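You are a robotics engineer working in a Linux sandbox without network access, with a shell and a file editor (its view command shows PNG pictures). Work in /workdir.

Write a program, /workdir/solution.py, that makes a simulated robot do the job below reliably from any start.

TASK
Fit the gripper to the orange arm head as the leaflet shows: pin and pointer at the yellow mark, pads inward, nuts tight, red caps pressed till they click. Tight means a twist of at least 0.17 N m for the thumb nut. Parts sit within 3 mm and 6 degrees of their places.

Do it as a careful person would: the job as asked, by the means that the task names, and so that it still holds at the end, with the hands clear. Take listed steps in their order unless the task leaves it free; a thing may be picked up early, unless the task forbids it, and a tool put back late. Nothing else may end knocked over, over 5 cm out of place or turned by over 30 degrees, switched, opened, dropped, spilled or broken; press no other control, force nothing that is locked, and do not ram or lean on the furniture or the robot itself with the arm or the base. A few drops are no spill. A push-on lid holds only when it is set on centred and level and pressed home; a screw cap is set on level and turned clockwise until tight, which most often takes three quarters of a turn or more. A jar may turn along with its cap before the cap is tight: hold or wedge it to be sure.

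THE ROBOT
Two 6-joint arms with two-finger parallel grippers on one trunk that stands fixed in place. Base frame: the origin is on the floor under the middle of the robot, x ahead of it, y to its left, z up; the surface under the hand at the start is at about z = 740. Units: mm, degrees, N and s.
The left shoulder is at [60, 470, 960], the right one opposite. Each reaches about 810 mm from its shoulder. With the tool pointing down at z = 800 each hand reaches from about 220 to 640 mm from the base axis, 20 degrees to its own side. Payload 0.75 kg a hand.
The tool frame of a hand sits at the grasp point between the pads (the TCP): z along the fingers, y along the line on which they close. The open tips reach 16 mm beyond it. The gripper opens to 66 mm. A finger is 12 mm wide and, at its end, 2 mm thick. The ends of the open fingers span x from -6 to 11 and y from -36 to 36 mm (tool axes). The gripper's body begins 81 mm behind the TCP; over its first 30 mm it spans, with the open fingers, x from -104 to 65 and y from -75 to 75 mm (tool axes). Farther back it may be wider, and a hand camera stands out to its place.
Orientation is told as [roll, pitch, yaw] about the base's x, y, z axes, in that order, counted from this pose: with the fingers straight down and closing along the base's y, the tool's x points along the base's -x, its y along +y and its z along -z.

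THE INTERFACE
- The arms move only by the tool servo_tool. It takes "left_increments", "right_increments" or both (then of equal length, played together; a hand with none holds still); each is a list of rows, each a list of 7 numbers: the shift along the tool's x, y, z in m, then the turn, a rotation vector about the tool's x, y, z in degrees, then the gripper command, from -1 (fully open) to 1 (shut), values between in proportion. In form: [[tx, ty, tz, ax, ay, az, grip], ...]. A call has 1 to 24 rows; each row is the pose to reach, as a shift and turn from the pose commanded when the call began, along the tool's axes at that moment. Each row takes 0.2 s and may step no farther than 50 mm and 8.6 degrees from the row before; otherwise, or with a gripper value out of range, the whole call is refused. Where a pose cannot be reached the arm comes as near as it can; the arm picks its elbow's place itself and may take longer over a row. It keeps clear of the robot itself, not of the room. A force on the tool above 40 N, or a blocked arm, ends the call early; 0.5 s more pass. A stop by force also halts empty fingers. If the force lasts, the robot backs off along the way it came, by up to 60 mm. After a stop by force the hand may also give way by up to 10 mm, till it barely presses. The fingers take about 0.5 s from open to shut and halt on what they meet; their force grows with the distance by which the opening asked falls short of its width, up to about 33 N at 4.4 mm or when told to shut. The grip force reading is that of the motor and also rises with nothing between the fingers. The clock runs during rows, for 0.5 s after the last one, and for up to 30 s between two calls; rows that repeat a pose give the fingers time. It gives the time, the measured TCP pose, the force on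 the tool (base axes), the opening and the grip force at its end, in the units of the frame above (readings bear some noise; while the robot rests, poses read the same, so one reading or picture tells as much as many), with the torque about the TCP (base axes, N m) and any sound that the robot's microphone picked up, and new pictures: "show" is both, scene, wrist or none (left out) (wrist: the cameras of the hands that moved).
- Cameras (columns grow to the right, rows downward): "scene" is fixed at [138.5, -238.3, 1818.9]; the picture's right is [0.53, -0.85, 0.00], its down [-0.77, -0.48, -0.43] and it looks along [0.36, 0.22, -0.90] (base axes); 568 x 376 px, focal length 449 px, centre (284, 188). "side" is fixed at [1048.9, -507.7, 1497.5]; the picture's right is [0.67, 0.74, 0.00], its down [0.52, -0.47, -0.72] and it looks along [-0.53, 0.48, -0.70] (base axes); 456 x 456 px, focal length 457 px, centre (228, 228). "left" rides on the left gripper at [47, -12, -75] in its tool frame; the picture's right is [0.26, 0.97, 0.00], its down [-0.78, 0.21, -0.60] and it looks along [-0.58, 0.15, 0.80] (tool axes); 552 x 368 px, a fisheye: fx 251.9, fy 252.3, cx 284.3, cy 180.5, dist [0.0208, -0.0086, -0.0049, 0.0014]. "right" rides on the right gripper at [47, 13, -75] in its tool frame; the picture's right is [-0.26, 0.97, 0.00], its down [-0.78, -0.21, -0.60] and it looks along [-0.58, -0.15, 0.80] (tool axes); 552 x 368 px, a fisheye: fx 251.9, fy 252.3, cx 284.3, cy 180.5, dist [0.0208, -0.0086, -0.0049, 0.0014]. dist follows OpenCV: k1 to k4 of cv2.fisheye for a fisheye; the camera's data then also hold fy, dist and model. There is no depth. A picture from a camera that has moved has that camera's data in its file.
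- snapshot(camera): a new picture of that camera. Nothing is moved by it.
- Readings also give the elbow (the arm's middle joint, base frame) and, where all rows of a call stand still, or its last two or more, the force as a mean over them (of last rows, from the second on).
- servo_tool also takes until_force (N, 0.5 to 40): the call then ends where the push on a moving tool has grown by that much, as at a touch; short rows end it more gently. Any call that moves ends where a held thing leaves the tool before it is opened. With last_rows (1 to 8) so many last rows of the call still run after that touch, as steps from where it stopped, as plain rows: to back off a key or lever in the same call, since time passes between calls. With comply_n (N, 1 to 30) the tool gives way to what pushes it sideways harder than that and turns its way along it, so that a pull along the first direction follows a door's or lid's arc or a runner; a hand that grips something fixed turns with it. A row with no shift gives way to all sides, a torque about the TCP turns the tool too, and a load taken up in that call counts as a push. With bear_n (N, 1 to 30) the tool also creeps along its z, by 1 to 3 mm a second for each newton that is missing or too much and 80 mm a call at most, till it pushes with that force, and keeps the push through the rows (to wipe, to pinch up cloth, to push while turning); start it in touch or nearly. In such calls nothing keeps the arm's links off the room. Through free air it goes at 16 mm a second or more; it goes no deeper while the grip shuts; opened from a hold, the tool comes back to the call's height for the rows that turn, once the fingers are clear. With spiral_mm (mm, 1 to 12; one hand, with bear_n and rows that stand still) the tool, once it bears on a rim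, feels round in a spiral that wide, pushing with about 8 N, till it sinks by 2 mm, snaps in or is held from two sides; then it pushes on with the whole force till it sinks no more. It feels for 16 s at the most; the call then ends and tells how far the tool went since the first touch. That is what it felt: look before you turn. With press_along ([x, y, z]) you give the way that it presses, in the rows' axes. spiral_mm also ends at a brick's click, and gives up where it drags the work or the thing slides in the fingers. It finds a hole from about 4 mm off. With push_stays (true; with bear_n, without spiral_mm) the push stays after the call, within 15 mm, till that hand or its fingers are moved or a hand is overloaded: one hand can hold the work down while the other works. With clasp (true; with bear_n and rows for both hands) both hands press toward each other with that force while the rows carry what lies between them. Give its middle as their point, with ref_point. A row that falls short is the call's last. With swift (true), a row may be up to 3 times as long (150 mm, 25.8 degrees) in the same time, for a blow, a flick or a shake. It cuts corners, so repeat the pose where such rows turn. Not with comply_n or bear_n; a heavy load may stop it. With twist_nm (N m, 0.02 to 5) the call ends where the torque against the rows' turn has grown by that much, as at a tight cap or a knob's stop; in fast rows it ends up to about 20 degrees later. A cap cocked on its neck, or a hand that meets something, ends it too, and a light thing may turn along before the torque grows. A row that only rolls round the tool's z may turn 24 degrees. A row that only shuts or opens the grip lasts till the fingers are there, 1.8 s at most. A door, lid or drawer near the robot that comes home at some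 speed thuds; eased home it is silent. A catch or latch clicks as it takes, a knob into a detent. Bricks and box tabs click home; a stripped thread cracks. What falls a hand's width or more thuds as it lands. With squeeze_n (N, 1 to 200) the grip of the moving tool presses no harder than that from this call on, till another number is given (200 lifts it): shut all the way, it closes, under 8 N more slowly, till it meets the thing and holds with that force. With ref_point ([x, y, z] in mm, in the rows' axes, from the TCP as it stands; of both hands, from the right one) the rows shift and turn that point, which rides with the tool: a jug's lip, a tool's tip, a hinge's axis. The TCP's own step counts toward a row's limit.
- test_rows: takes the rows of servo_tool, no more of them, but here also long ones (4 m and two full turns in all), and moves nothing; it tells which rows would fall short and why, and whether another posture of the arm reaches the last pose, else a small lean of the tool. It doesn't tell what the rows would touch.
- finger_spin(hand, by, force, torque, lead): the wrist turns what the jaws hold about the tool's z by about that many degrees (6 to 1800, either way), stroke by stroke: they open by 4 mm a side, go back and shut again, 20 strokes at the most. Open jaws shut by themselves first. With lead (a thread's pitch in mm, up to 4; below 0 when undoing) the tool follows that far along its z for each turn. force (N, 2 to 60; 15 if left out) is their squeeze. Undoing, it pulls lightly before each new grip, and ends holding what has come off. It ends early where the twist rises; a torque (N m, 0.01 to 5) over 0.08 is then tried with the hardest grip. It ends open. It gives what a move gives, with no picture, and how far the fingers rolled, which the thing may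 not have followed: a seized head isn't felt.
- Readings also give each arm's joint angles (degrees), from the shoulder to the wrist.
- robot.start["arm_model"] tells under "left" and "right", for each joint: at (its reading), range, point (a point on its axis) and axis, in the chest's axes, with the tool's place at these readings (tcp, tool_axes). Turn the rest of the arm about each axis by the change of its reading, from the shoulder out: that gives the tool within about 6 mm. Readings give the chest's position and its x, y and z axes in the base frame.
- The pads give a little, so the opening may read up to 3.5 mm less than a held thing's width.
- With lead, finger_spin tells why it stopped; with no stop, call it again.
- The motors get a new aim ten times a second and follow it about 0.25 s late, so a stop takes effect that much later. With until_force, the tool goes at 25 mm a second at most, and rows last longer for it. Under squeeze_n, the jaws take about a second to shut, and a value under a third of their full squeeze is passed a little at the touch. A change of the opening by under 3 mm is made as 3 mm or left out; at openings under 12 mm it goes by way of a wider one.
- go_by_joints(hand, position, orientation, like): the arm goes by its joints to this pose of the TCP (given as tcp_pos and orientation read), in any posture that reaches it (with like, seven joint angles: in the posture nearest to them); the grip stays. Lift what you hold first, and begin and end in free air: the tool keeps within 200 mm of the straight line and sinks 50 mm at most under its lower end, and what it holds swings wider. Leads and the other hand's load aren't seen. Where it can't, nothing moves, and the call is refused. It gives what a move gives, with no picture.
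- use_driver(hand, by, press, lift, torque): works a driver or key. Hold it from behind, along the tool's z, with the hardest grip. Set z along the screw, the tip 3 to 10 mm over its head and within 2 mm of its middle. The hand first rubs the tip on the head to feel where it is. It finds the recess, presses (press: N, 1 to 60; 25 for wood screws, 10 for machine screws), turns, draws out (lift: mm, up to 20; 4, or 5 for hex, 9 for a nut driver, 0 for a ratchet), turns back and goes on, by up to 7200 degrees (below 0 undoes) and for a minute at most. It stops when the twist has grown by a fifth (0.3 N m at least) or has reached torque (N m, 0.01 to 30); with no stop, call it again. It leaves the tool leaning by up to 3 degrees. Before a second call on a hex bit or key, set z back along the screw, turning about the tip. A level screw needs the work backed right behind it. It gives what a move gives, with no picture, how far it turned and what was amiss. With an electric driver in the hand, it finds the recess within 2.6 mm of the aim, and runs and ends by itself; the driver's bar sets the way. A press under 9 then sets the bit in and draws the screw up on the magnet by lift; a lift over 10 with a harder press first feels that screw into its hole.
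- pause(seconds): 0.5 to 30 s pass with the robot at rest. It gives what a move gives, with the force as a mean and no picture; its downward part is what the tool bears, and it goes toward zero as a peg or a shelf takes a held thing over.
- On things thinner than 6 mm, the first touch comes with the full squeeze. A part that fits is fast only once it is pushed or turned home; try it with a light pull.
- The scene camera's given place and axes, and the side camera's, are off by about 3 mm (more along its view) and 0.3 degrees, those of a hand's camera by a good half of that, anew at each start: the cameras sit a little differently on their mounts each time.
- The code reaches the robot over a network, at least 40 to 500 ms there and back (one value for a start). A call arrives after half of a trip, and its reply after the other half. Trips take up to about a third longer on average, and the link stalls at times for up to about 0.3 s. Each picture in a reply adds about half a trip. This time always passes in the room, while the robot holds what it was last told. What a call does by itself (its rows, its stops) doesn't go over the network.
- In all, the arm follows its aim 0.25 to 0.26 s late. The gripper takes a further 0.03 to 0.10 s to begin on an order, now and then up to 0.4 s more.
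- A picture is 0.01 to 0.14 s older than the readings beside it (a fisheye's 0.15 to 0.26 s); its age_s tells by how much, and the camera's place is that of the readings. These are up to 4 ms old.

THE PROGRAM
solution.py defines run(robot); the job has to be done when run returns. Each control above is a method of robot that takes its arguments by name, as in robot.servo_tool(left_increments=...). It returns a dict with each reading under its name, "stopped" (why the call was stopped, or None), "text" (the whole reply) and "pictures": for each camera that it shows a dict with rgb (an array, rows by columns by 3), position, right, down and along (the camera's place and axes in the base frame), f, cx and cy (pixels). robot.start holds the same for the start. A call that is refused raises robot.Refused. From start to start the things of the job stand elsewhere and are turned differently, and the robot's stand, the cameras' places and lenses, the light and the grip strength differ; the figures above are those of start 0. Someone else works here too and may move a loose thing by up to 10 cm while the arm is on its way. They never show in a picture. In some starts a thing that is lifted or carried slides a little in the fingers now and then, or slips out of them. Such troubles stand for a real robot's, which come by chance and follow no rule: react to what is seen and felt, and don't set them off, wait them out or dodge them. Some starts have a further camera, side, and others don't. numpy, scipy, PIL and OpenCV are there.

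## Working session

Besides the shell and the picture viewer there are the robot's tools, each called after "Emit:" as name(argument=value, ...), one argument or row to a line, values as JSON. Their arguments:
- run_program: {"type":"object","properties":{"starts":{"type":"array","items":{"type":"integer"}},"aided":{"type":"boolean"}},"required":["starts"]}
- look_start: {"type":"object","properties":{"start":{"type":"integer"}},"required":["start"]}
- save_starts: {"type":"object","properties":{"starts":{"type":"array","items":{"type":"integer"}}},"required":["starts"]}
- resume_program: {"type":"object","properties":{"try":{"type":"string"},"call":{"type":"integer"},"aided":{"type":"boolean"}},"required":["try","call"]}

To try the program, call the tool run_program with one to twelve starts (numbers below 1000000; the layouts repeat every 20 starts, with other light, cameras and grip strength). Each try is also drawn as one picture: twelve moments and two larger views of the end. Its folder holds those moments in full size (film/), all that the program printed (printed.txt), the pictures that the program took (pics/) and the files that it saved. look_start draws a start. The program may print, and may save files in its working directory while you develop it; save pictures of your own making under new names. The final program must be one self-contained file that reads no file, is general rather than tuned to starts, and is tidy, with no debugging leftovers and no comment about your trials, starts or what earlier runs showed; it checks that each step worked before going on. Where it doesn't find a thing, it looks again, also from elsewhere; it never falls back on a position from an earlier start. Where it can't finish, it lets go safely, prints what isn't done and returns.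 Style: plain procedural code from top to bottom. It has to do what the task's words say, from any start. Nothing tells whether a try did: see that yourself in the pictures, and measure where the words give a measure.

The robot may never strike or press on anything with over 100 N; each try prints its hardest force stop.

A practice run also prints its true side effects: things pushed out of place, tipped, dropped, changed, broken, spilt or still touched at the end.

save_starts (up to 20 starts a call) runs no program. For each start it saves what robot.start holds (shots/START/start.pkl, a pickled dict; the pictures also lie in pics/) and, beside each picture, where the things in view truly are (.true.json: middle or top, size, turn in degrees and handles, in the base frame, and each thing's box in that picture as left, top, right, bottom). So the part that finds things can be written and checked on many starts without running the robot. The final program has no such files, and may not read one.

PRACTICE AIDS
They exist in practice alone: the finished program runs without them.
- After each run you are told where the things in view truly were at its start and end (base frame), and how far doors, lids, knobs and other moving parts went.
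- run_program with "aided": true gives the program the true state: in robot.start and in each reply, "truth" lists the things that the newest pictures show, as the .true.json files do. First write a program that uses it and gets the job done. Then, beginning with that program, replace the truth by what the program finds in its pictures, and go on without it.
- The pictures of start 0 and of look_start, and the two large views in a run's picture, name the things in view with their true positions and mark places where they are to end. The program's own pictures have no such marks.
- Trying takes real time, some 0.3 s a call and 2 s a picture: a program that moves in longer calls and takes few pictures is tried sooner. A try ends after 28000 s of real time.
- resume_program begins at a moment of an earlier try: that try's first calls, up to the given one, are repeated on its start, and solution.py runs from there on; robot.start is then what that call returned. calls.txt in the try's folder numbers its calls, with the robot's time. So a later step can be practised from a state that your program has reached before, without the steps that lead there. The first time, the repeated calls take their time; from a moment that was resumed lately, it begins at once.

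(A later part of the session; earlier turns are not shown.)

```bash
cd /workdir && cat src/c_vision.py src/d_motion.py
```

```text
# ---------------------------------------------------------------- pictures
# A view holds a picture, its camera's lens and pose, a map for each colour, and the robot's fingers in front of it.

def ramp(value, low, high):
    return np.clip((value - low) / (high - low), 0, 1)


def table_colour(rgb):
    """The colour of the green table in this picture, or None where too little of it shows."""
    pixels = rgb[::2, ::2].reshape(-1, 3).astype(np.float32)
    green = (pixels[:, 1] > 1.07 * pixels[:, 0]) & (pixels[:, 1] > 1.07 * pixels[:, 2]) & (pixels[:, 1] > 50)
    return np.median(pixels[green], 0) if green.mean() > 0.04 else None


def colour_maps(smooth, table):
    """How well each pixel goes with each of the colours, after balancing the picture on the table's green."""
    balanced = smooth * np.float32([117, 150, 122] / table)
    bright = balanced.max(2) / 150
    r, g, b = np.log(balanced + 8).transpose(2, 0, 1)
    green, warm = ramp(g - (r + b) / 2, 0.09, 0.17), (r - b) / 2
    plain = 1 - ramp(abs(warm), 0.1, 0.22)
    table = green * plain * ramp(bright, 0.25, 0.45)
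    dark = np.maximum((1 - table) * plain * ramp(bright, 0.95, 0.6), ramp(bright, 0.42, 0.28))
    yellow = ramp(g - b, 0.22, 0.45) * ramp(warm, 0.08, 0.2) * ramp(r - g, 0.65, 0.45)
    return np.dstack([table, (1 - green) * plain * ramp(bright, 0.4, 0.65), dark, yellow,
                      ramp(r - g, 0.2, 0.55) * ramp(g - b, 0.45, 0.25), ramp(r - g, 0.35, 0.55) * ramp(g - b, 0.15, 0.35),
                      ramp(-warm, 0.15, 0.3), np.maximum.reduce([table, dark, ramp(bright, 0.85, 0.6)]),
                      yellow * ramp(bright, 0.6, 0.85)])


def camera_pose(picture):
    T = pose(picture["position"])
    T[:3, :3] = Rotation.from_matrix(np.transpose([picture[axis] for axis in ("right", "down", "along")])).as_matrix()
    return T


def make_view(picture, camera, table):
    smooth = cv2.GaussianBlur(picture["rgb"].astype(np.float32), (0, 0), 0.6)
    return dict(lens=picture, pose=camera, smooth=smooth, maps=colour_maps(smooth, table), jaws=[], tool=np.eye(4))


def pixels_of(view, points):
    lens, (x, y, z) = view["lens"], carried(inv(view["pose"]), points).T
    if lens.get("model") != "fisheye":
        z = np.maximum(z, 1e-6)
        return np.c_[lens["cx"] - 0.5 + lens["f"] * x / z, lens["cy"] - 0.5 + lens["f"] * y / z]
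    off_axis = np.maximum(np.hypot(x, y), 1e-9)
    angle = np.minimum(np.arctan2(off_axis, z), 1.5)
    scale = angle * np.polyval([*lens["dist"][::-1], 1], angle ** 2) / off_axis
    return np.c_[lens["cx"] + lens["f"] * scale * x, lens["cy"] + lens["fy"] * scale * y]


def sample(image, pixels):
    """The image's values at a grid of pixel positions."""
    pixels = np.clip(pixels, -9, 9999).astype(np.float32)
    return cv2.remap(image, pixels[..., 0], pixels[..., 1], cv2.INTER_LINEAR)


def shown(view, points, others=(), depth=0.0):
    """Which points lie in the picture and are not hidden by the fingers or the other solids (up to depth behind them)."""
    eye, lens = view["pose"][:3, 3], view["lens"]
    pixels, rays = pixels_of(view, points), points - eye
    seen = ((pixels > 3) & (pixels < np.array(view["smooth"].shape[1::-1]) - 4)).all(1)
    nearest = cast(others, eye, rays)[0]
    if view["jaws"]:
        seen &= np.hypot(pixels[:, 0] - lens["cx"], pixels[:, 1] - lens["cy"]) < 1.05 * lens["f"]
        to_tool = inv(view["tool"])
        nearest = np.minimum(nearest, cast(view["jaws"], carried(to_tool, eye), rays @ to_tool[:3, :3].T)[0])
    return seen & (nearest > 1 + (depth - 0.5) / norm(rays, axis=1))


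def match_colours(view, model, T, reach, others=(), on_table=True):
    """Slide the model's image by up to reach mm over the picture. Gives the best score (0 to 1) and the pose there."""
    middle, radius = extent(model)
    eye, target = view["pose"][:3, 3], carried(T, middle)
    line = (target - eye) / norm(target - eye)
    across = np.cross(line, view["pose"][:3, 1])
    across = np.array([across, np.cross(line, across)]) / norm(across)
    cell = min(radius / 13, 3.0)
    inner, slide = int(radius * 1.15 / cell) + 4, int(np.ceil(reach / cell))
    steps = np.arange(-inner - slide, inner + slide + 1) * cell
    grid = target + steps[:, None, None] * across[1] + steps[None, :, None] * across[0]
    points, size, core = grid.reshape(-1, 3), len(steps), slice(slide, len(steps) - slide)
    known = shown(view, points, others, 3 * radius if on_table else 0).reshape(size, size).astype(np.float32)
    maps = sample(view["maps"], pixels_of(view, points).reshape(size, size, 2))
    depth, colour = cast(model, carried(inv(T), eye), (grid[core, core].reshape(-1, 3) - eye) @ T[:3, :3])
    body, colour = np.isfinite(depth).reshape(2 * inner + 1, -1).astype(np.uint8), colour.reshape(2 * inner + 1, -1)
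    if on_table:
        colour[(cv2.dilate(body, np.ones((7, 7))) > 0) & (body == 0)] = COLOURS.index("table")
    misfit, weight, total = 0, 0, 0
    for index in np.unique(colour[colour >= 0]):
        mask = (colour == index).astype(np.float32)
        agree = cv2.matchTemplate(maps[..., index] * known, mask / mask.sum(), cv2.TM_CCORR)
        share, say = cv2.matchTemplate(known, mask / mask.sum(), cv2.TM_CCORR), mask.sum() ** 0.4
        misfit = misfit + say * share * np.log(0.04 + 0.96 * np.clip(agree / (share + 1e-3), 0, 1))
        weight, total = weight + say * share, total + say
    inside = cv2.matchTemplate(known, np.float32(body / body.sum()), cv2.TM_CCORR)
    scores = np.exp(misfit / (weight + 1e-3 * total)) * np.clip(0.85 + 0.15 * inside, 0, 1) * ramp(inside, 0.05, 0.45)
    row, column = np.unravel_index(scores.argmax(), scores.shape)
    ray = grid[inner + row, inner + column] - eye
    ray *= (target[2] - eye[2]) / min(ray[2], -1e-3) if on_table else norm(target - eye) / norm(ray)
    return float(scores[row, column]), pose(eye + ray - target) @ T


def nearest_edges(view, pixels, normals, width):
    """For each pixel: how far along its normal the likeliest edge lies, and how clear that edge is (0 to 1)."""
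    steps = np.arange(-int(5 * width + 3), int(5 * width + 3) + 1) * 0.5
    profile = sample(view["smooth"], pixels[:, None] + normals[:, None] * steps[:, None])
    slope = norm(profile[:, 2:] - profile[:, :-2], axis=2)
    before, here, after, steps = slope[:, :-2], slope[:, 1:-1], slope[:, 2:], steps[2:-2]
    clear = here ** 2 / (here ** 2 + 64) * (here > before) * (here >= after)
    best = np.arange(len(pixels)), (clear * np.exp(-0.5 * (steps / width) ** 2)).argmax(1)
    fine = 0.25 * (before - after)[best] / np.minimum((before - 2 * here + after)[best], -1e-6)
    return steps[best[1]] + np.clip(fine, -0.5, 0.5), clear[best]


def fit_edges(view, model, T, spread, widths=(3, 2, 1.5, 1), others=(), pivot=None):
    """Move the model till its edges lie on the picture's. Spread tells how unsure its pose is, in the pivot's frame.

    Gives the share of its edges that were found, the pose, and what the picture tells about it (an information matrix).
    """
    pivot = T if pivot is None else pivot
    local, eye, x = inv(pivot) @ T, view["pose"][:3, 3], np.zeros(6)
    prior = np.diag(1 / np.array(spread, float) ** 2)
    for width in widths:
        now = pivot @ pose(x[:3], x[3:]) @ local
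        own_eye = carried(inv(now), eye)
        points, directions = edge_points(model, own_eye, 3 * norm(own_eye) / view["lens"]["f"])
        rays = points - own_eye
        seen = (cast(model, own_eye, rays)[0] > 1 - 0.5 / norm(rays, axis=1)) & shown(view, carried(now, points), others)
        if seen.sum() < 8:
            return 0.0, T, np.zeros((6, 6))
        points, directions = points[seen], directions[seen]
        pixels = pixels_of(view, carried(now, points))
        normals = (pixels_of(view, carried(now, points + 0.1 * directions)) - pixels)[:, ::-1] * [-1, 1]
        normals /= norm(normals, axis=1)[:, None] + 1e-9
        miss, clear = nearest_edges(view, pixels, normals, width)
        moved = [pixels_of(view, carried(pivot @ pose(y[:3], y[3:]) @ local, points)) for y in x + 0.01 * np.eye(6)]
        slope, step = ((np.array(moved) - pixels) * normals).sum(2).T / 0.01, np.zeros(6)
        for _ in range(8):
            weight = clear / (1 + ((miss - slope @ step) / (0.6 * width)) ** 2) ** 2
            information = slope.T @ (weight[:, None] * slope)
            step = np.linalg.solve(information + prior, slope.T @ (weight * miss) - prior @ x)
        x += step
    found = (ramp(clear, 0.1, 0.5) * ramp(abs(miss - slope @ step), 1.4, 0.7)).mean()
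    return float(found), pivot @ pose(x[:3], x[3:]) @ local, information


# ---------------------------------------------------------------- finding things on the table

MAP_CELL = 2.0
MAP_X, MAP_Y = np.meshgrid(np.arange(170, 900, MAP_CELL), np.arange(-640, 640, MAP_CELL), indexing="ij")
MAIN_COLOUR = dict(pin="dark", ring="yellow", plate="blue", body="grey", washer="grey", nut="yellow", finger="grey", cap="red")


def map_points(mask, z):
    return np.c_[MAP_X[mask], MAP_Y[mask], np.full(mask.sum(), z)]


def from_above(view, z, others=()):
    """The colour maps on a level plane, and where that plane is in sight."""
    points = map_points(np.ones(MAP_X.shape, bool), z)
    seen = shown(view, points, others) & (distances(others, points - [0, 0, 20]) > 6)
    return sample(view["maps"], pixels_of(view, points).reshape(*MAP_X.shape, 2)), seen.reshape(MAP_X.shape)


def patches(mask):
    """The connected patches of a map, largest first, each as a mask."""
    _, labels, stats, _ = cv2.connectedComponentsWithStats(mask.astype(np.uint8))
    return [labels == i + 1 for i in np.argsort(-stats[1:, cv2.CC_STAT_AREA]) if stats[i + 1, cv2.CC_STAT_AREA] >= 12]


def disc(size):
    return cv2.getStructuringElement(cv2.MORPH_ELLIPSE, (int(size / MAP_CELL) | 1,) * 2)


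def opened(mask, size):
    return cv2.morphologyEx(mask.astype(np.uint8), cv2.MORPH_OPEN, disc(size)) > 0


def grown(mask, size):
    return cv2.dilate(mask.astype(np.uint8), disc(2 * size)) > 0


def find_head(view):
    """The score and the pose of the arm head in a view from afar."""
    maps, seen = from_above(view, FLANGE_Z - 20)
    best = (0.0, None)
    for patch in patches(opened((maps[..., COLOURS.index("orange")] > 0.5) & seen, 8))[:2]:
        for yaw in range(0, 360, 20):
            guess = upright(MAP_X[patch].mean(), MAP_Y[patch].mean(), FLANGE_Z, yaw) @ pose((-50, 0, 0))
            best = max(best, match_colours(view, HEAD, guess, 70, on_table=False), key=lambda match: match[0])
    if best[1] is None:
        return best
    eye, line = view["pose"][:3, 3], best[1][:3, 3] - view["pose"][:3, 3]
    level = upright(*(eye + line * (FLANGE_Z - eye[2]) / line[2]), yaw_of(best[1]))
    score, T = max((match_colours(view, HEAD, level @ pose(turn=(0, 0, turn)), 9, on_table=False)
                    for turn in range(-12, 13, 4)), key=lambda match: match[0])
    return score, fit_edges(view, HEAD, upright(*T[:2, 3], FLANGE_Z, yaw_of(T)), (5, 5, 0.1, 0.01, 0.01, 4), (2, 1.5, 1))[1]


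def distance_to(mask):
    return MAP_CELL * cv2.distanceTransform((~mask).astype(np.uint8), cv2.DIST_L2, 5)


def map_table(views, head):
    """A map of the distance to the table's edge, and the walls: the leaflet's stand and what lies beyond the table.

    Walls are wide patches that no view shows green. They rise in steps, each given as its top and the distance to it.
    """
    bare, seen, table = np.zeros((3, *MAP_X.shape), bool)
    for view in views:
        maps, in_sight = from_above(view, TABLE_Z, head)
        bare, seen = bare | opened(in_sight & (maps[..., 0] > 0.6), 14), seen | in_sight
    cv2.fillConvexPoly(table.view(np.uint8), cv2.convexHull(cv2.findNonZero(opened(bare, 40).view(np.uint8))), 1)
    behind = np.maximum.accumulate(opened(seen & ~bare & (MAP_X > 340), 136), 0)
    widened = cv2.dilate(behind.astype(np.uint8), np.ones((1, 41))) > 0
    return distance_to(~table), [(TABLE_Z + top, distance_to(behind & np.pad(widened, ((cells, 0), (0, 0)))[:len(behind)]))
                                 for cells, top in ((0, 80), (15, 160), (35, 280))]


def on_map(grid, points):
    cells = ((points[:, :2] - [MAP_X[0, 0], MAP_Y[0, 0]]) / MAP_CELL + 0.5).astype(int)
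    return grid[tuple(np.clip(cells, 0, np.array(grid.shape) - 1).T)]


def share_shown(view, kind, T, others):
    return shown(view, carried(T, edge_points(MODELS[kind], np.array([1.0, 0, 0]), 6)[0]) + [0, 0, 2], others).mean()


def match_part(view, kind, T, reach, turns, others):
    """The best colour match of a part that stands on the table near this pose, among these turns."""
    turns = (0,) if kind in ROUND else turns
    return max((match_colours(view, MODELS[kind], T @ pose(turn=(0, 0, turn)), reach, others) for turn in turns),
               key=lambda match: match[0])


def measure_part(view, kind, T, others):
    """Fit a part that stands on the table at about this pose, either way round. Gives a score and its pose."""
    model, best = MODELS[kind], (0.0, T)
    turn = 0.01 if kind in ROUND else 8
    for flip in {"plate": (0, 180), "body": (0, 180), "finger": (0, 45, -45, 90, -90, 180)}.get(kind, (0,)):
        middle = pose(extent(model)[0] * [kind != "body", 1, 0])
        start = upright(*T[:2, 3], TABLE_Z, yaw_of(T)) @ middle @ pose(turn=(0, 0, flip)) @ inv(middle)
        start = match_part(view, kind, start, 10, (-14, -7, 0, 7, 14), others)[1]
        found, fit, _ = fit_edges(view, model, start, (4, 4, 0.6, 0.01, 0.01, turn), (4, 3, 2, 1.5, 1), others)
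        score = np.sqrt(found * match_colours(view, model, fit, 1, others)[0])
        best = max(best, (score, fit), key=lambda match: match[0])
    return best


def explain_patch(view, patch, maps, kinds, others):
    """The part that explains most of a patch on the map, as (score, kind, pose, the cells that it covers), or None."""
    cells, eye, options = map_points(patch, TABLE_Z + 6), view["pose"][:3, 3], []
    (x, y), radius = cv2.minEnclosingCircle(np.float32(cells[:, :2]))
    for kind in kinds:
        size = extent(MODELS[kind])[1]
        if maps[patch, COLOURS.index(MAIN_COLOUR[kind])].sum() * MAP_CELL ** 2 < 0.08 * size ** 2 or radius < 0.3 * size:
            continue
        reach = min(max(radius - size, 0), 80) + 0.6 * size + 4
        score, T = match_part(view, kind, upright(x, y, TABLE_Z), reach, range(0, 360, 20), others)
        if score > 0.5:
            score, T = measure_part(view, kind, T, others)
            covered = patch.copy()
            covered[patch] = np.isfinite(cast(placed(MODELS[kind], T), eye, cells - eye)[0])
            if score > 0.62 and covered.sum() * MAP_CELL ** 2 > 0.3 * size ** 2:
                options.append((score, kind, T, covered))
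    return max(options, key=lambda option: option[0] * option[3].sum() ** 0.12, default=None)


def find_parts(view, kinds, others, walls):
    """The parts of these kinds that stand on the table in a hand camera's view, each with how sure that is."""
< truncated lines 273-327 >
... with the parts fitted so far, in its own frame."""
    return HEAD + [s for kind, seat in world["fitted"] if seats is None or kind in seats for s in placed(MODELS[kind], seat)]


def obstacles(but=None):
    loose = [dict(s, margin=3) for part in world["loose"] if part is not but for s in placed(MODELS[part["kind"]], part["pose"])]
    return placed(head_model(), world["head"]) + loose + [ROBOT_STAND]


def look(camera):
    """A new view from the scene camera or from a hand's camera."""
    picture = ask("snapshot", camera=camera)["pictures"][camera]
    table = table_colour(picture["rgb"])
    if table is not None:
        world["greens"].setdefault(camera, []).append(table)
    greens = world["greens"].get(camera, [np.array([117.0, 150, 122])])
    view = make_view(picture, camera_pose(picture), np.median(greens, 0))
    if camera in HANDS:
        view.update(joints=read_joints(camera), tool=tool(camera), pose=tool(camera) @ arms[camera]["mount"],
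                    jaws=jaw_solids(reading(camera, "grip_width")))
    return view


# ---------------------------------------------------------------- keeping clear

def filled(corners, spacing):
    """Points along a closed outline."""
    return np.concatenate([np.linspace(a, b, int(norm(b - a) / spacing) + 1, endpoint=False)
                           for a, b in zip(corners, np.roll(corners, -1, 0))])


def box_points(x0, x1, y0, y1, z0, z1, spacing=14):
    axes = [np.linspace(a, b, int((b - a) / spacing) + 2) for a, b in ((x0, x1), (y0, y1), (z0, z1))]
    grid = np.stack(np.meshgrid(*axes), -1).reshape(-1, 3)
    return grid[((grid == grid.min(0)) | (grid == grid.max(0))).any(1)]


JAW_POINTS = np.concatenate([filled(jaw_corners([np.interp(-z, -JAW[:, 0], column) for column in JAW.T], 0, 1), 4 - z / 12)
                             for z in (15.5, 12, 8, 4, 0, -4, -9, -14, -20, -26, -32, -38, -46, -52, -58, -68, -80)])
PALM_POINTS = np.concatenate([box_points(-24, 24, -75, 75, -111, -81), box_points(38, 66, -25, 25, -96, -70, 10),
                              box_points(-105, -55, -28, 28, -145, -100), box_points(-34, 34, -34, 34, -235, -125, 40)])


def hand_points(opening, load=None):
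    """Points on the hand and on what it holds, in the tool frame, and the room that each should keep."""
    jaw = JAW_POINTS + [0, opening / 2, 0]
    points = np.concatenate([jaw, jaw * [1, -1, 1], PALM_POINTS])
    room = 0.06 * np.maximum(norm(points[:, [0, 2]] - TIP[[0, 2], 3], axis=1) - 40, 0)
    if load:
        outline = edge_points(MODELS[load["kind"]], np.array([1.0, 0, 0]), 10)[0]
        points, room = np.r_[points, carried(load["pose"], outline)], np.r_[room, np.zeros(len(outline))]
    return points, room


def clearance(T, shape, solids):
    """The least room left between the hand's shape at this pose and the table, the walls or the solids."""
    points, room = carried(T, shape[0]), shape[1]
    low, high = points.min(0) - 30, points.max(0) + 30
    near = [s for s in solids if s["z"][1] > low[2] and (s["centre"] + s["radius"] > low[:2]).all()
            and (s["centre"] - s["radius"] < high[:2]).all()]
    walls = [np.maximum(on_map(grid, points), points[:, 2] - top) - 4 for top, grid in world["walls"]]
    return (np.minimum.reduce([distances(near, points), points[:, 2] - TABLE_Z, *walls]) - room).min()


def strain(hand, T):
    """How awkward this tool pose is for the arm; infinite where it is out of reach."""
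    stretch = norm(wrist_reach(hand, T))
    if stretch > 599 or stretch < 210:
        return np.inf
    q = backward(hand, T)
    spare = np.minimum(q - JOINT_LOW, JOINT_HIGH - q)
    if spare.min() < 9 or q[4] < 16 or abs(q[3]) > 125:
        return np.inf
    return (max(stretch - 560, 0) / 26) ** 2 + (max(40 - q[4], 0) / 16) ** 2 + (q[3] / 90) ** 2 + (q[5] / 200) ** 2


def within_reach(hand, T, stretch=600.5):
    """The pose, drawn in towards the shoulder where it lies too far out."""
    d = wrist_reach(hand, T)
    share = min(np.sqrt(max(stretch ** 2 - d[2] ** 2, 0)) / np.hypot(d[0], d[1]), 1)
    return pose((share - 1) * d * [1, 1, 0]) @ T


def straight(hand, start, goal, step):
    """Joint angles along the straight way from one tool pose to another."""
    way = difference(goal @ TIP, start @ TIP)
    count = int(max(norm(way[:3]) / step, norm(way[3:]) * 4 / step)) + 1
    poses = [pose((start @ TIP)[:3, 3] + share * way[:3], share * way[3:]) @ pose(turn=twist(start)[3:]) @ inv(TIP)
             for share in np.arange(1, count + 1) / count]
    return [backward(hand, within_reach(hand, T)) for T in poses]


def swing(hand, start, end, step):
    """Joint angles along the even way from one posture to another."""
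    poses = [forward(hand, q) for q in np.linspace(start, end, 9)]
    ways = np.array([difference(b, a) for a, b in zip(poses, poses[1:])])
    count = int(max(8 * norm(ways[:, :3], axis=1).max(), 40 * norm(ways[:, 3:], axis=1).max(), 5 * abs(end - start).max()) / step) + 1
    return list(np.linspace(start, end, count + 1)[1:])


def route(hand, goal):
    """A way to the goal that keeps clear of everything: up, across and down again, no higher than it has to."""
    arm, start, solids = arms[hand], tool(hand), obstacles()
    shape, step = hand_points(reading(hand, "grip_width"), arm["load"]), 24 if arm["load"] else 34
    ends = np.array([start[:3, 3], goal[:3, 3]])
    least = min(clearance(T, shape, solids) for T in (start, goal))
    best = (-np.inf, None)
    for level in range(int(ends[:, 2].min()), 1180, 30):
        up, over = (within_reach(hand, raised(T, max(level - T[2, 3], 0))) for T in (start, goal))
        path = straight(hand, start, up, step * 0.6)
        path += swing(hand, path[-1], backward(hand, over), step) + straight(hand, over, goal, step * 0.6)
        spare = np.inf
        for q in [q for a, b in zip([path[0]] + path, path) for q in ((a + b) / 2, b)]:
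            T = forward(hand, q)
            wanted = min(22, least - 1 + 0.35 * norm(ends[:, :2] - T[:2, 3], axis=1).min())
            spare = min(spare, clearance(T, shape, solids) - wanted, (q - JOINT_LOW).min() - 5, (JOINT_HIGH - q).min() - 5)
            if spare < best[0]:
                break
        if spare >= 0:
            return path
        best = max(best, (spare, path), key=lambda option: option[0])
    if best[0] < -6:
        raise Trouble(f"the {hand} hand has no clear way")
    return best[1]


# ---------------------------------------------------------------- moving
# Each joint sags under its load and, by friction, stops short of its command; the commands allow for both. Rows count
# from the commanded pose, which is not told, so it is reckoned anew after each free move.

WEIGHT = dict(plate=0.25, body=1.3)  # as a share of an arm link's


def trail(hand, q):
    """For each joint in this posture: how far it sags beyond its command, and how far friction holds it back."""
    frames, load = links(hand, q), arms[hand]["load"]
    points = np.array([F[:3, 3] for F in frames])
    masses = ((1, (points[1] + points[2]) / 2, 2), (1, (points[2] + points[3]) / 2, 3), (1.2, (3 * points[5] + points[6]) / 4, 6),
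              (WEIGHT.get(load["kind"], 0) if load else 0, points[6], 6))
    lever = -sum(mass * jacobian(hand, q, point)[2] * (np.arange(6) < count) for mass, point, count in masses)
    return lever * [0, 0.066, 0.07, 0.4, 0.3, 0], abs(lever) * [0, 0.028, 0.012, 0, 0, 0] + [0.31, 0.17, 0.34, 0.05, 0.08, 0.18]


def anchor(hand):
    """Reckon the commanded pose from the readings, after a call that has changed it."""
    arms[hand]["sent"] = forward(hand, read_joints(hand) - trail(hand, joints(hand))[0])


def send(hand, poses, **options):
    """Command these poses of the tool, one for each row. Gives the last reply."""
    arm, steps = arms[hand], []
    for T in poses:
        last = steps[-1] if steps else arm["sent"]
        way = twist(inv(last) @ T)
        count = int(max(norm(way[:3]) / 48, norm(way[3:]) / 8.3)) + 1
        steps += [last @ pose(way[:3] * i / count, way[3:] * i / count) for i in range(1, count + 1)]
    for first in range(0, len(steps), 24):
        batch = steps[first:first + 24]
        rows = [[*(twist(inv(arm["sent"]) @ T) * [1e-3, 1e-3, 1e-3, 1, 1, 1]).tolist(), 1 - arm["opening"] / 33] for T in batch]
        reply = ask("servo_tool", **{f"{hand}_increments": rows}, **options)
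        arm["sent"] = batch[-1]
        if reply["stopped"]:
            arm["sent"] = read_pose(hand)
            break
        if "out of reach" in reply["text"]:
            anchor(hand)
            return dict(reply, stopped="out of reach")
    return reply


def follow(hand, path, free=True, **options):
    """Take the joints along this path; it is free if it ends in free air."""
    arm, here, way, commands = arms[hand], joints(hand), np.zeros(6), []
    for q in path:
        moves = abs(q - here) > 0.025
        way, here = np.where(moves, np.sign(q - here), way), np.where(moves, q, here)
        sag, friction = trail(hand, q)
        commands.append(q - arm["offsets"] - sag + way * friction)
    reply = send(hand, [forward(hand, q) for q in commands], **options)
    if free and not reply["stopped"]:
        miss = joints(hand) - path[-1]
        chance = np.clip(miss, -0.5, 0.5) * [0.2, 0.2, 0.2, 0.5, 0.5, 0.5] * abs(way) + np.clip(miss, -friction, friction) * (way == 0)
        arm["sent"] = forward(hand, commands[-1] + miss - chance)
    return reply


def glide(hand, goal, step=8.0, **options):
    return follow(hand, straight(hand, tool(hand), goal, step), **options)


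def travel(hand, goal):
    for other in HANDS:
        if other != hand and norm(goal[:3, 3] - rest_pose(hand)[:3, 3]) > 1:
            park(other)
    reply = follow(hand, route(hand, goal))
    if reply["stopped"]:
        raise Trouble(f"the {hand} arm was stopped: {reply['stopped']}")


def settle(hand, goal, point=TIP, within=0.8, tries=4):
    """Bring a point of the tool to where it lies at the goal; its height matters least. Gives the miss that is left."""
    weight = np.array([1, 1, 0.3, 1, 1, 1])
    for attempt in range(tries + 1):
        q = joints(hand)
        now = forward(hand, q) @ point
        miss = difference(goal @ point, now) * weight
        if attempt == tries or max(norm(miss[:3]), norm(miss[3:])) < within:
            return norm(miss[:3])
        J = jacobian(hand, q, now[:3, 3]) * weight[:, None]
        step = np.linalg.solve(J.T @ J + 0.1 * np.eye(6), J.T @ miss)
        follow(hand, [q + step / 2, q + step])


def grip(hand, opening, rows=3, **options):
    """Open or shut the fingers while the arm rests."""
    arms[hand]["opening"] = float(np.clip(opening, 0, 66))
    return send(hand, [arms[hand]["sent"]] * rows, **options)


def bear(hand, force, **options):
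    """Push straight down with this force, then ease off."""
    reply = grip(hand, arms[hand]["opening"], 6, bear_n=force, press_along=(-tool(hand)[2, :3]).tolist(), **options)
    anchor(hand)
    return reply


def rest_pose(hand):
    return tool_at((100, 225 * SIDE[hand], 1030), -80 * SIDE[hand])


def take_over(hand):
    """Go to the rest pose by the joints; from then on the commanded pose is known."""
    T = rest_pose(hand)
    ask("go_by_joints", hand=hand, position=T[:3, 3].tolist(),
        orientation=Rotation.from_matrix((T @ DOWN)[:3, :3]).as_euler("xyz", degrees=True).tolist())
    arms[hand]["sent"] = T


def park(hand):
    if norm(tool(hand)[:3, 3] - rest_pose(hand)[:3, 3]) > 60:
        travel(hand, rest_pose(hand))
        take_over(hand)


# ---------------------------------------------------------------- calibration
# The joints stand some degrees from where they are read. Pictures of the flange tell by how much.

def refine_calibration():
    """Fit the head's pose, the joints' offsets and the cameras' mounts to all sightings of the head."""
    def unpack(x):
        own = {hand: (y[:6], arms[hand]["given mount"] @ pose(y[6:9], y[9:])) for hand, y in zip(HANDS, x[4:].reshape(2, 12))}
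        return upright(*x[:4]), own

    def misses(x):
        head, own = unpack(x)
        seen = [weight @ twist(inv(head) @ forward(hand, q + own[hand][0]) @ own[hand][1] @ T)
                for hand, q, T, weight in world["sightings"]]
        return np.r_[np.concatenate(seen), (x - world["first guess"]) / spread]

    spread = np.r_[7, 7, 1, 0.4, np.tile([1, 1, 1, 4, 4, 4, 1.2, 1.2, 1.2, 0.2, 0.2, 0.2], 2)]
    world["calibration"] = least_squares(misses, world["calibration"], loss="soft_l1", f_scale=2, x_scale=spread, max_nfev=12).x
    world["head"], own = unpack(world["calibration"])
    for hand in HANDS:
        arms[hand]["offsets"], arms[hand]["mount"] = own[hand]


def sight_head(hand, rough):
    """Measure the head in a new picture and add that to the calibration. Tells whether it was seen well."""
    view, model, T = look(hand), head_model(), world["head"]
    axis = pose(view["pose"][:3, 3]) @ pose(turn=twist(view["tool"])[3:])
    turns = (-6, -3, 0, 3, 6) if rough else (0,)
    T = max((match_colours(view, model, axis @ pose(turn=(0, 0, turn)) @ inv(axis) @ T, 54 if rough else 24, on_table=False)
             for turn in turns), key=lambda match: match[0])[1]
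    starts = [T @ pose(turn=(0, 0, turn)) for turn in (0, -3, 3)] + [world["head"]]
    T = max((fit_edges(view, model, T, (10, 10, 10, 4, 4, 4), (8, 6, 4, 3, 2, 1.5)) for T in starts), key=lambda fit: fit[0])[1]
    found, T, information = fit_edges(view, model, T, (10, 10, 10, 4, 4, 4), (2, 1.5, 1, 1))
    if found < 0.6:
        return False
    doubt = 4 * inv(information + 1e-4 * np.eye(6)) + np.diag([0.25, 0.25, 0.25, 0.05, 0.05, 0.05]) ** 2
    world["sightings"].append((hand, view["joints"], inv(view["pose"]) @ T, np.linalg.cholesky(inv(doubt)).T))
    refine_calibration()
    return True


def calibrate(hand):
    """Look at the flange from several postures that differ as much as possible."""
    centre, solids, shape = world["head"][:3, 3], obstacles(), hand_points(66)
    heading = np.degrees(np.arctan2(*(centre - shoulder(hand))[1::-1]))
    stands = [(yaw, lean, back) for yaw in (0, -35, 35, -65, 65) for lean in (25, 10, 35, -10) for back in (125, 85)]
    poses = [tool_at(centre, heading + yaw, lean) @ pose((-22, 0, -back)) for yaw, lean, back in stands]
    poses = [within_reach(hand, T, 585) for T in poses if norm(within_reach(hand, T, 585)[:3, 3] - T[:3, 3]) < 50]
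    poses = [T for T in poses if strain(hand, T) < 4.5 and clearance(T, shape, solids) > 22]
    tried, good = [], 0
    while good < 5 and len(tried) < min(len(poses), 12):
        aim = max(poses, key=lambda T: min(norm(backward(hand, T) - q) for q in tried)) if good else poses[len(tried)]
        tried.append(backward(hand, aim))
        travel(hand, within_reach(hand, raised(aim, 0 if good else 20)))
        grip(hand, 66, 1)
        good += sight_head(hand, rough=good < 2)
    if good < 3:
        raise Trouble(f"the {hand} hand's camera does not see the flange well")
```

```bash
cd /workdir && cat src/e_plan.py
```

```text
# ---------------------------------------------------------------- keeping track of the loose parts

# The steps of the leaflet: each part and its seat on the head.
STEPS = [("pin", upright(0, -PIN_Y, -14.5)), ("ring", upright(0, 0, -13.5)), ("plate", upright(0, 0, 0, -90)),
         ("body", upright(0, 0, 12, -90)), ("washer", upright(0, -STUD_Y, 20)), ("washer", upright(0, STUD_Y, 20)),
         ("nut", upright(0, -STUD_Y, 29)), ("nut", upright(0, STUD_Y, 29)),
         ("finger", upright(POST_X, 0, 59.5, -90)), ("finger", upright(-POST_X, 0, 59.5, 90)),
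         ("cap", upright(POST_X, 0, 71.7)), ("cap", upright(-POST_X, 0, 71.7))]


def kinds_left():
    return [kind for kind, _ in STEPS[len(world["fitted"]):]]


def head_solids():
    return placed(head_model(), world["head"])


def on_table(part):
    return part["pose"][2, 3] < TABLE_Z + 5


def overlap(a, b):
    middle = carried(a["pose"], extent(MODELS[a["kind"]])[0] * [1, 1, 0])
    return distances(placed(MODELS[b["kind"]], b["pose"]), middle[None])[0] < 8


def note_parts(view):
    """Bring the list of loose parts up to date with this view."""
    head = head_solids()
    known = [dict(part, fresh=True) for part in find_parts(view, sorted(set(kinds_left())), head, world["walls"])]
    for part in world["loose"]:
        kind, T = part["kind"], part["pose"]
        if not on_table(part) or norm(T[:3, 3] - view["pose"][:3, 3]) > 420 or share_shown(view, kind, T, obstacles(part)) < 0.7:
            known.append(dict(part, fresh=False))
        elif match_colours(view, MODELS[kind], T, 12, head)[0] > 0.45:
            known.append(dict(part, fresh=True, sure=0.92 * part["sure"]))
    world["loose"] = kept = []
    for part in sorted(known, key=lambda part: -part["sure"]):
        spare = kinds_left().count(part["kind"]) - [other["kind"] for other in kept].count(part["kind"])
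        if spare > 0 and not any(overlap(part, other) or overlap(other, part) for other in kept):
            kept.append(part)


def overview(hand, variant):
    """Views of the table on this hand's side, from places that differ with the variant."""
    y, yaw = ((250, 0), (130, -25), (370, 15), (60, -50))[variant % 4]
    views = []
    for x, lean in ((260, 0), (390, 0), (500, 5)):
        T = within_reach(hand, tool_at((x - 15 * (variant % 3), y * SIDE[hand], 985), yaw * SIDE[hand], lean), 590)
        if np.isfinite(strain(hand, T)):
            travel(hand, T)
            grip(hand, 66, 1)
            views.append(look(hand))
    return views


def search(kind):
    """Look over the table, from ever new places, till a part of this kind is known."""
    for _ in range(8):
        if any(part["kind"] == kind for part in world["loose"]):
            return
        world["searches"] += 1
        for view in overview(HANDS[world["searches"] % 2], world["searches"] // 2):
            note_parts(view)
    raise Trouble(f"the {kind} was not found")


# ---------------------------------------------------------------- choosing a hand and a grip
# The flange lies at the edge of the arms' reach, so the tool mostly has to lean. A part that no hand can both take and
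# fit is first set down in a better place.

# Where the fingertips go on each part, the tool's turns on it (a round part takes any), and its width there.
HOLDS = {"pin": [((0, 0, 15.3), (0,), 12)], "ring": [((0, 0, 14.8), (0,), 28)], "plate": [((0, 0, 2), (0, 180), 50)],
         "body": [((0, 0, 20), (90, 270), 40), ((29, 0, 1.5), (0, 180), 32), ((-29, 0, 1.5), (0, 180), 32)],
         "washer": [((0, 0, 1.5), (0,), 22)], "nut": [((0, 0, 11), (0,), 24)],
         "finger": [((0, -19.6, 33), (90, 270), 24), ((0, -21.6, 35), (0, 180), 12.7)], "cap": [((0, 0, 6), (0,), 18)]}
LEANS = (0, 8, 16, 24, 31, 38, 44, 50, -12, -24, -36)
FLAT_LEANS = (58, 65, 72, 79, 86)  # a cap behind its finger can only be reached from the side

# How far above its seat each part first meets what takes it.
DEPTH = dict(pin=14.5, ring=13.5, plate=37, body=25, washer=17, nut=8, finger=21, cap=9.5)
HOVER = 7.0
FIRST_TURN = 40  # a nut is turned this far before the fingers first let go of it


def grasps(kind):
    """All ways to hold a part: the tool's pose in the part's frame, the width, and how far the fingers open to let go."""
    ways = []
    for point, yaws, width in HOLDS[kind]:
        for yaw, lean in itertools.product(yaws, LEANS + (FLAT_LEANS if kind == "cap" else ())):
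            shift = (4, 0, 3) if lean in FLAT_LEANS else (0, 0, 5 * abs(np.sin(np.radians(lean))))
            ways.append(dict(tool=tool_at(np.add(point, shift), yaw, lean), width=width, lean=lean,
                             free=width + (0 if lean in FLAT_LEANS else 7), effort=(lean / 45) ** 2 + abs(point[0]) / 10))
    return ways


def best_stand(hand, kind, grasp, T, shape, solids, onward=pose((0, 0, 40))):
    """The cost of holding a part at this pose and of taking it onward from there, and the tool's best pose for that."""
    options = []
    for turn in range(0, 360, 4 if grasp["lean"] in FLAT_LEANS else 15) if kind in ROUND else (0,):
        stand = T @ pose(turn=(0, 0, turn)) @ grasp["tool"]
        cost = strain(hand, stand)
        options.append(((cost + strain(hand, T @ onward @ inv(T) @ stand)) / 2 if np.isfinite(cost) else cost, stand))
    best = (np.inf, None)
    for cost, stand in sorted(options, key=lambda option: option[0]):
        if cost >= best[0]:
            break
        if clearance(stand, shape, solids) > 0.2:
            cost += (max(6 - clearance(raised(stand, 6), shape, solids), 0) / 2) ** 2
            best = min(best, (cost, stand), key=lambda option: option[0])
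    return best


def free_spots(kind, solids):
    """Poses on the table, near its middle, where this part would stand clear of the others."""
    radius = extent(MODELS[kind])[1]
    places = np.array([(x, y, TABLE_Z) for x in range(270, 560, 20) for y in range(-400, 401, 20)], float)
    room = np.minimum.reduce([distances(solids, places), on_map(world["walls"][0][1], places), on_map(world["table"], places) - 15])
    rank = np.hypot(places[:, 0] - 330, places[:, 1]) - 3 * np.minimum(room - radius, 45)
    spots = []
    for place in places[[i for i in np.argsort(rank) if room[i] > 0.85 * radius + 8]]:
        if len(spots) < 8 and all(norm(place - other) > 70 for other in spots):
            spots.append(place)
    if kind == "cap":
        spots += list(carried(world["head"], [(-47, 43, 0), (-47, -43, 0), (47, 43, 0), (47, -43, 0)]))
    return [upright(*place, yaw) for place in spots for yaw in ((0,) if kind in ROUND else range(0, 360, 30))]


def plan(part, seat):
    """The next move of this part: the hand, the grasp, where the tool takes it and leaves it, and a spot if it is only moved."""
    kind, solids, takes, fits = part["kind"], obstacles(part), [], []
    onward = pose((0, 0, DEPTH[kind] + HOVER), (0, 0, -FIRST_TURN if kind == "nut" else 0))
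    for grasp in grasps(kind):
        wide, narrow = hand_points(min(grasp["width"] + 16, 66)), hand_points(grasp["free"])
        narrow = [np.concatenate(both) for both in zip(narrow, hand_points(grasp["width"] - 3))]
        for hand in HANDS:
            take, start = best_stand(hand, kind, grasp, part["pose"], wide, solids)
            fit, end = best_stand(hand, kind, grasp, world["head"] @ seat, narrow, solids, onward)
            takes.append(dict(cost=take + grasp["effort"], hand=hand, grasp=grasp, start=start, end=end, shape=wide, spot=None))
            fits.append(dict(takes[-1], cost=2 * fit + grasp["effort"]))
    best = min((dict(take, cost=take["cost"] + fit["cost"]) for take, fit in zip(takes, fits)), key=lambda move: move["cost"])

    def by_way_of(spot, moves):
        found = dict(cost=np.inf)
        for move in sorted(moves, key=lambda move: move["cost"]):
            if move["cost"] >= min(found["cost"], best["cost"]):
                break
            cost, stand = best_stand(move["hand"], kind, move["grasp"], spot, move["shape"], solids)
            found = min(found, dict(move, cost=move["cost"] + cost, end=stand, spot=spot), key=lambda move: move["cost"])
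        return found

    detour = 4 + 4 * world["detours"]
    for spot in free_spots(kind, solids):
        if best["cost"] > detour + min(move["cost"] for move in takes) + min(move["cost"] for move in fits):
            first = by_way_of(spot, takes)
            if np.isfinite(first["cost"]):
                first["cost"] += by_way_of(spot, fits)["cost"] + detour
                best = min(best, first, key=lambda move: move["cost"])
    return best
```

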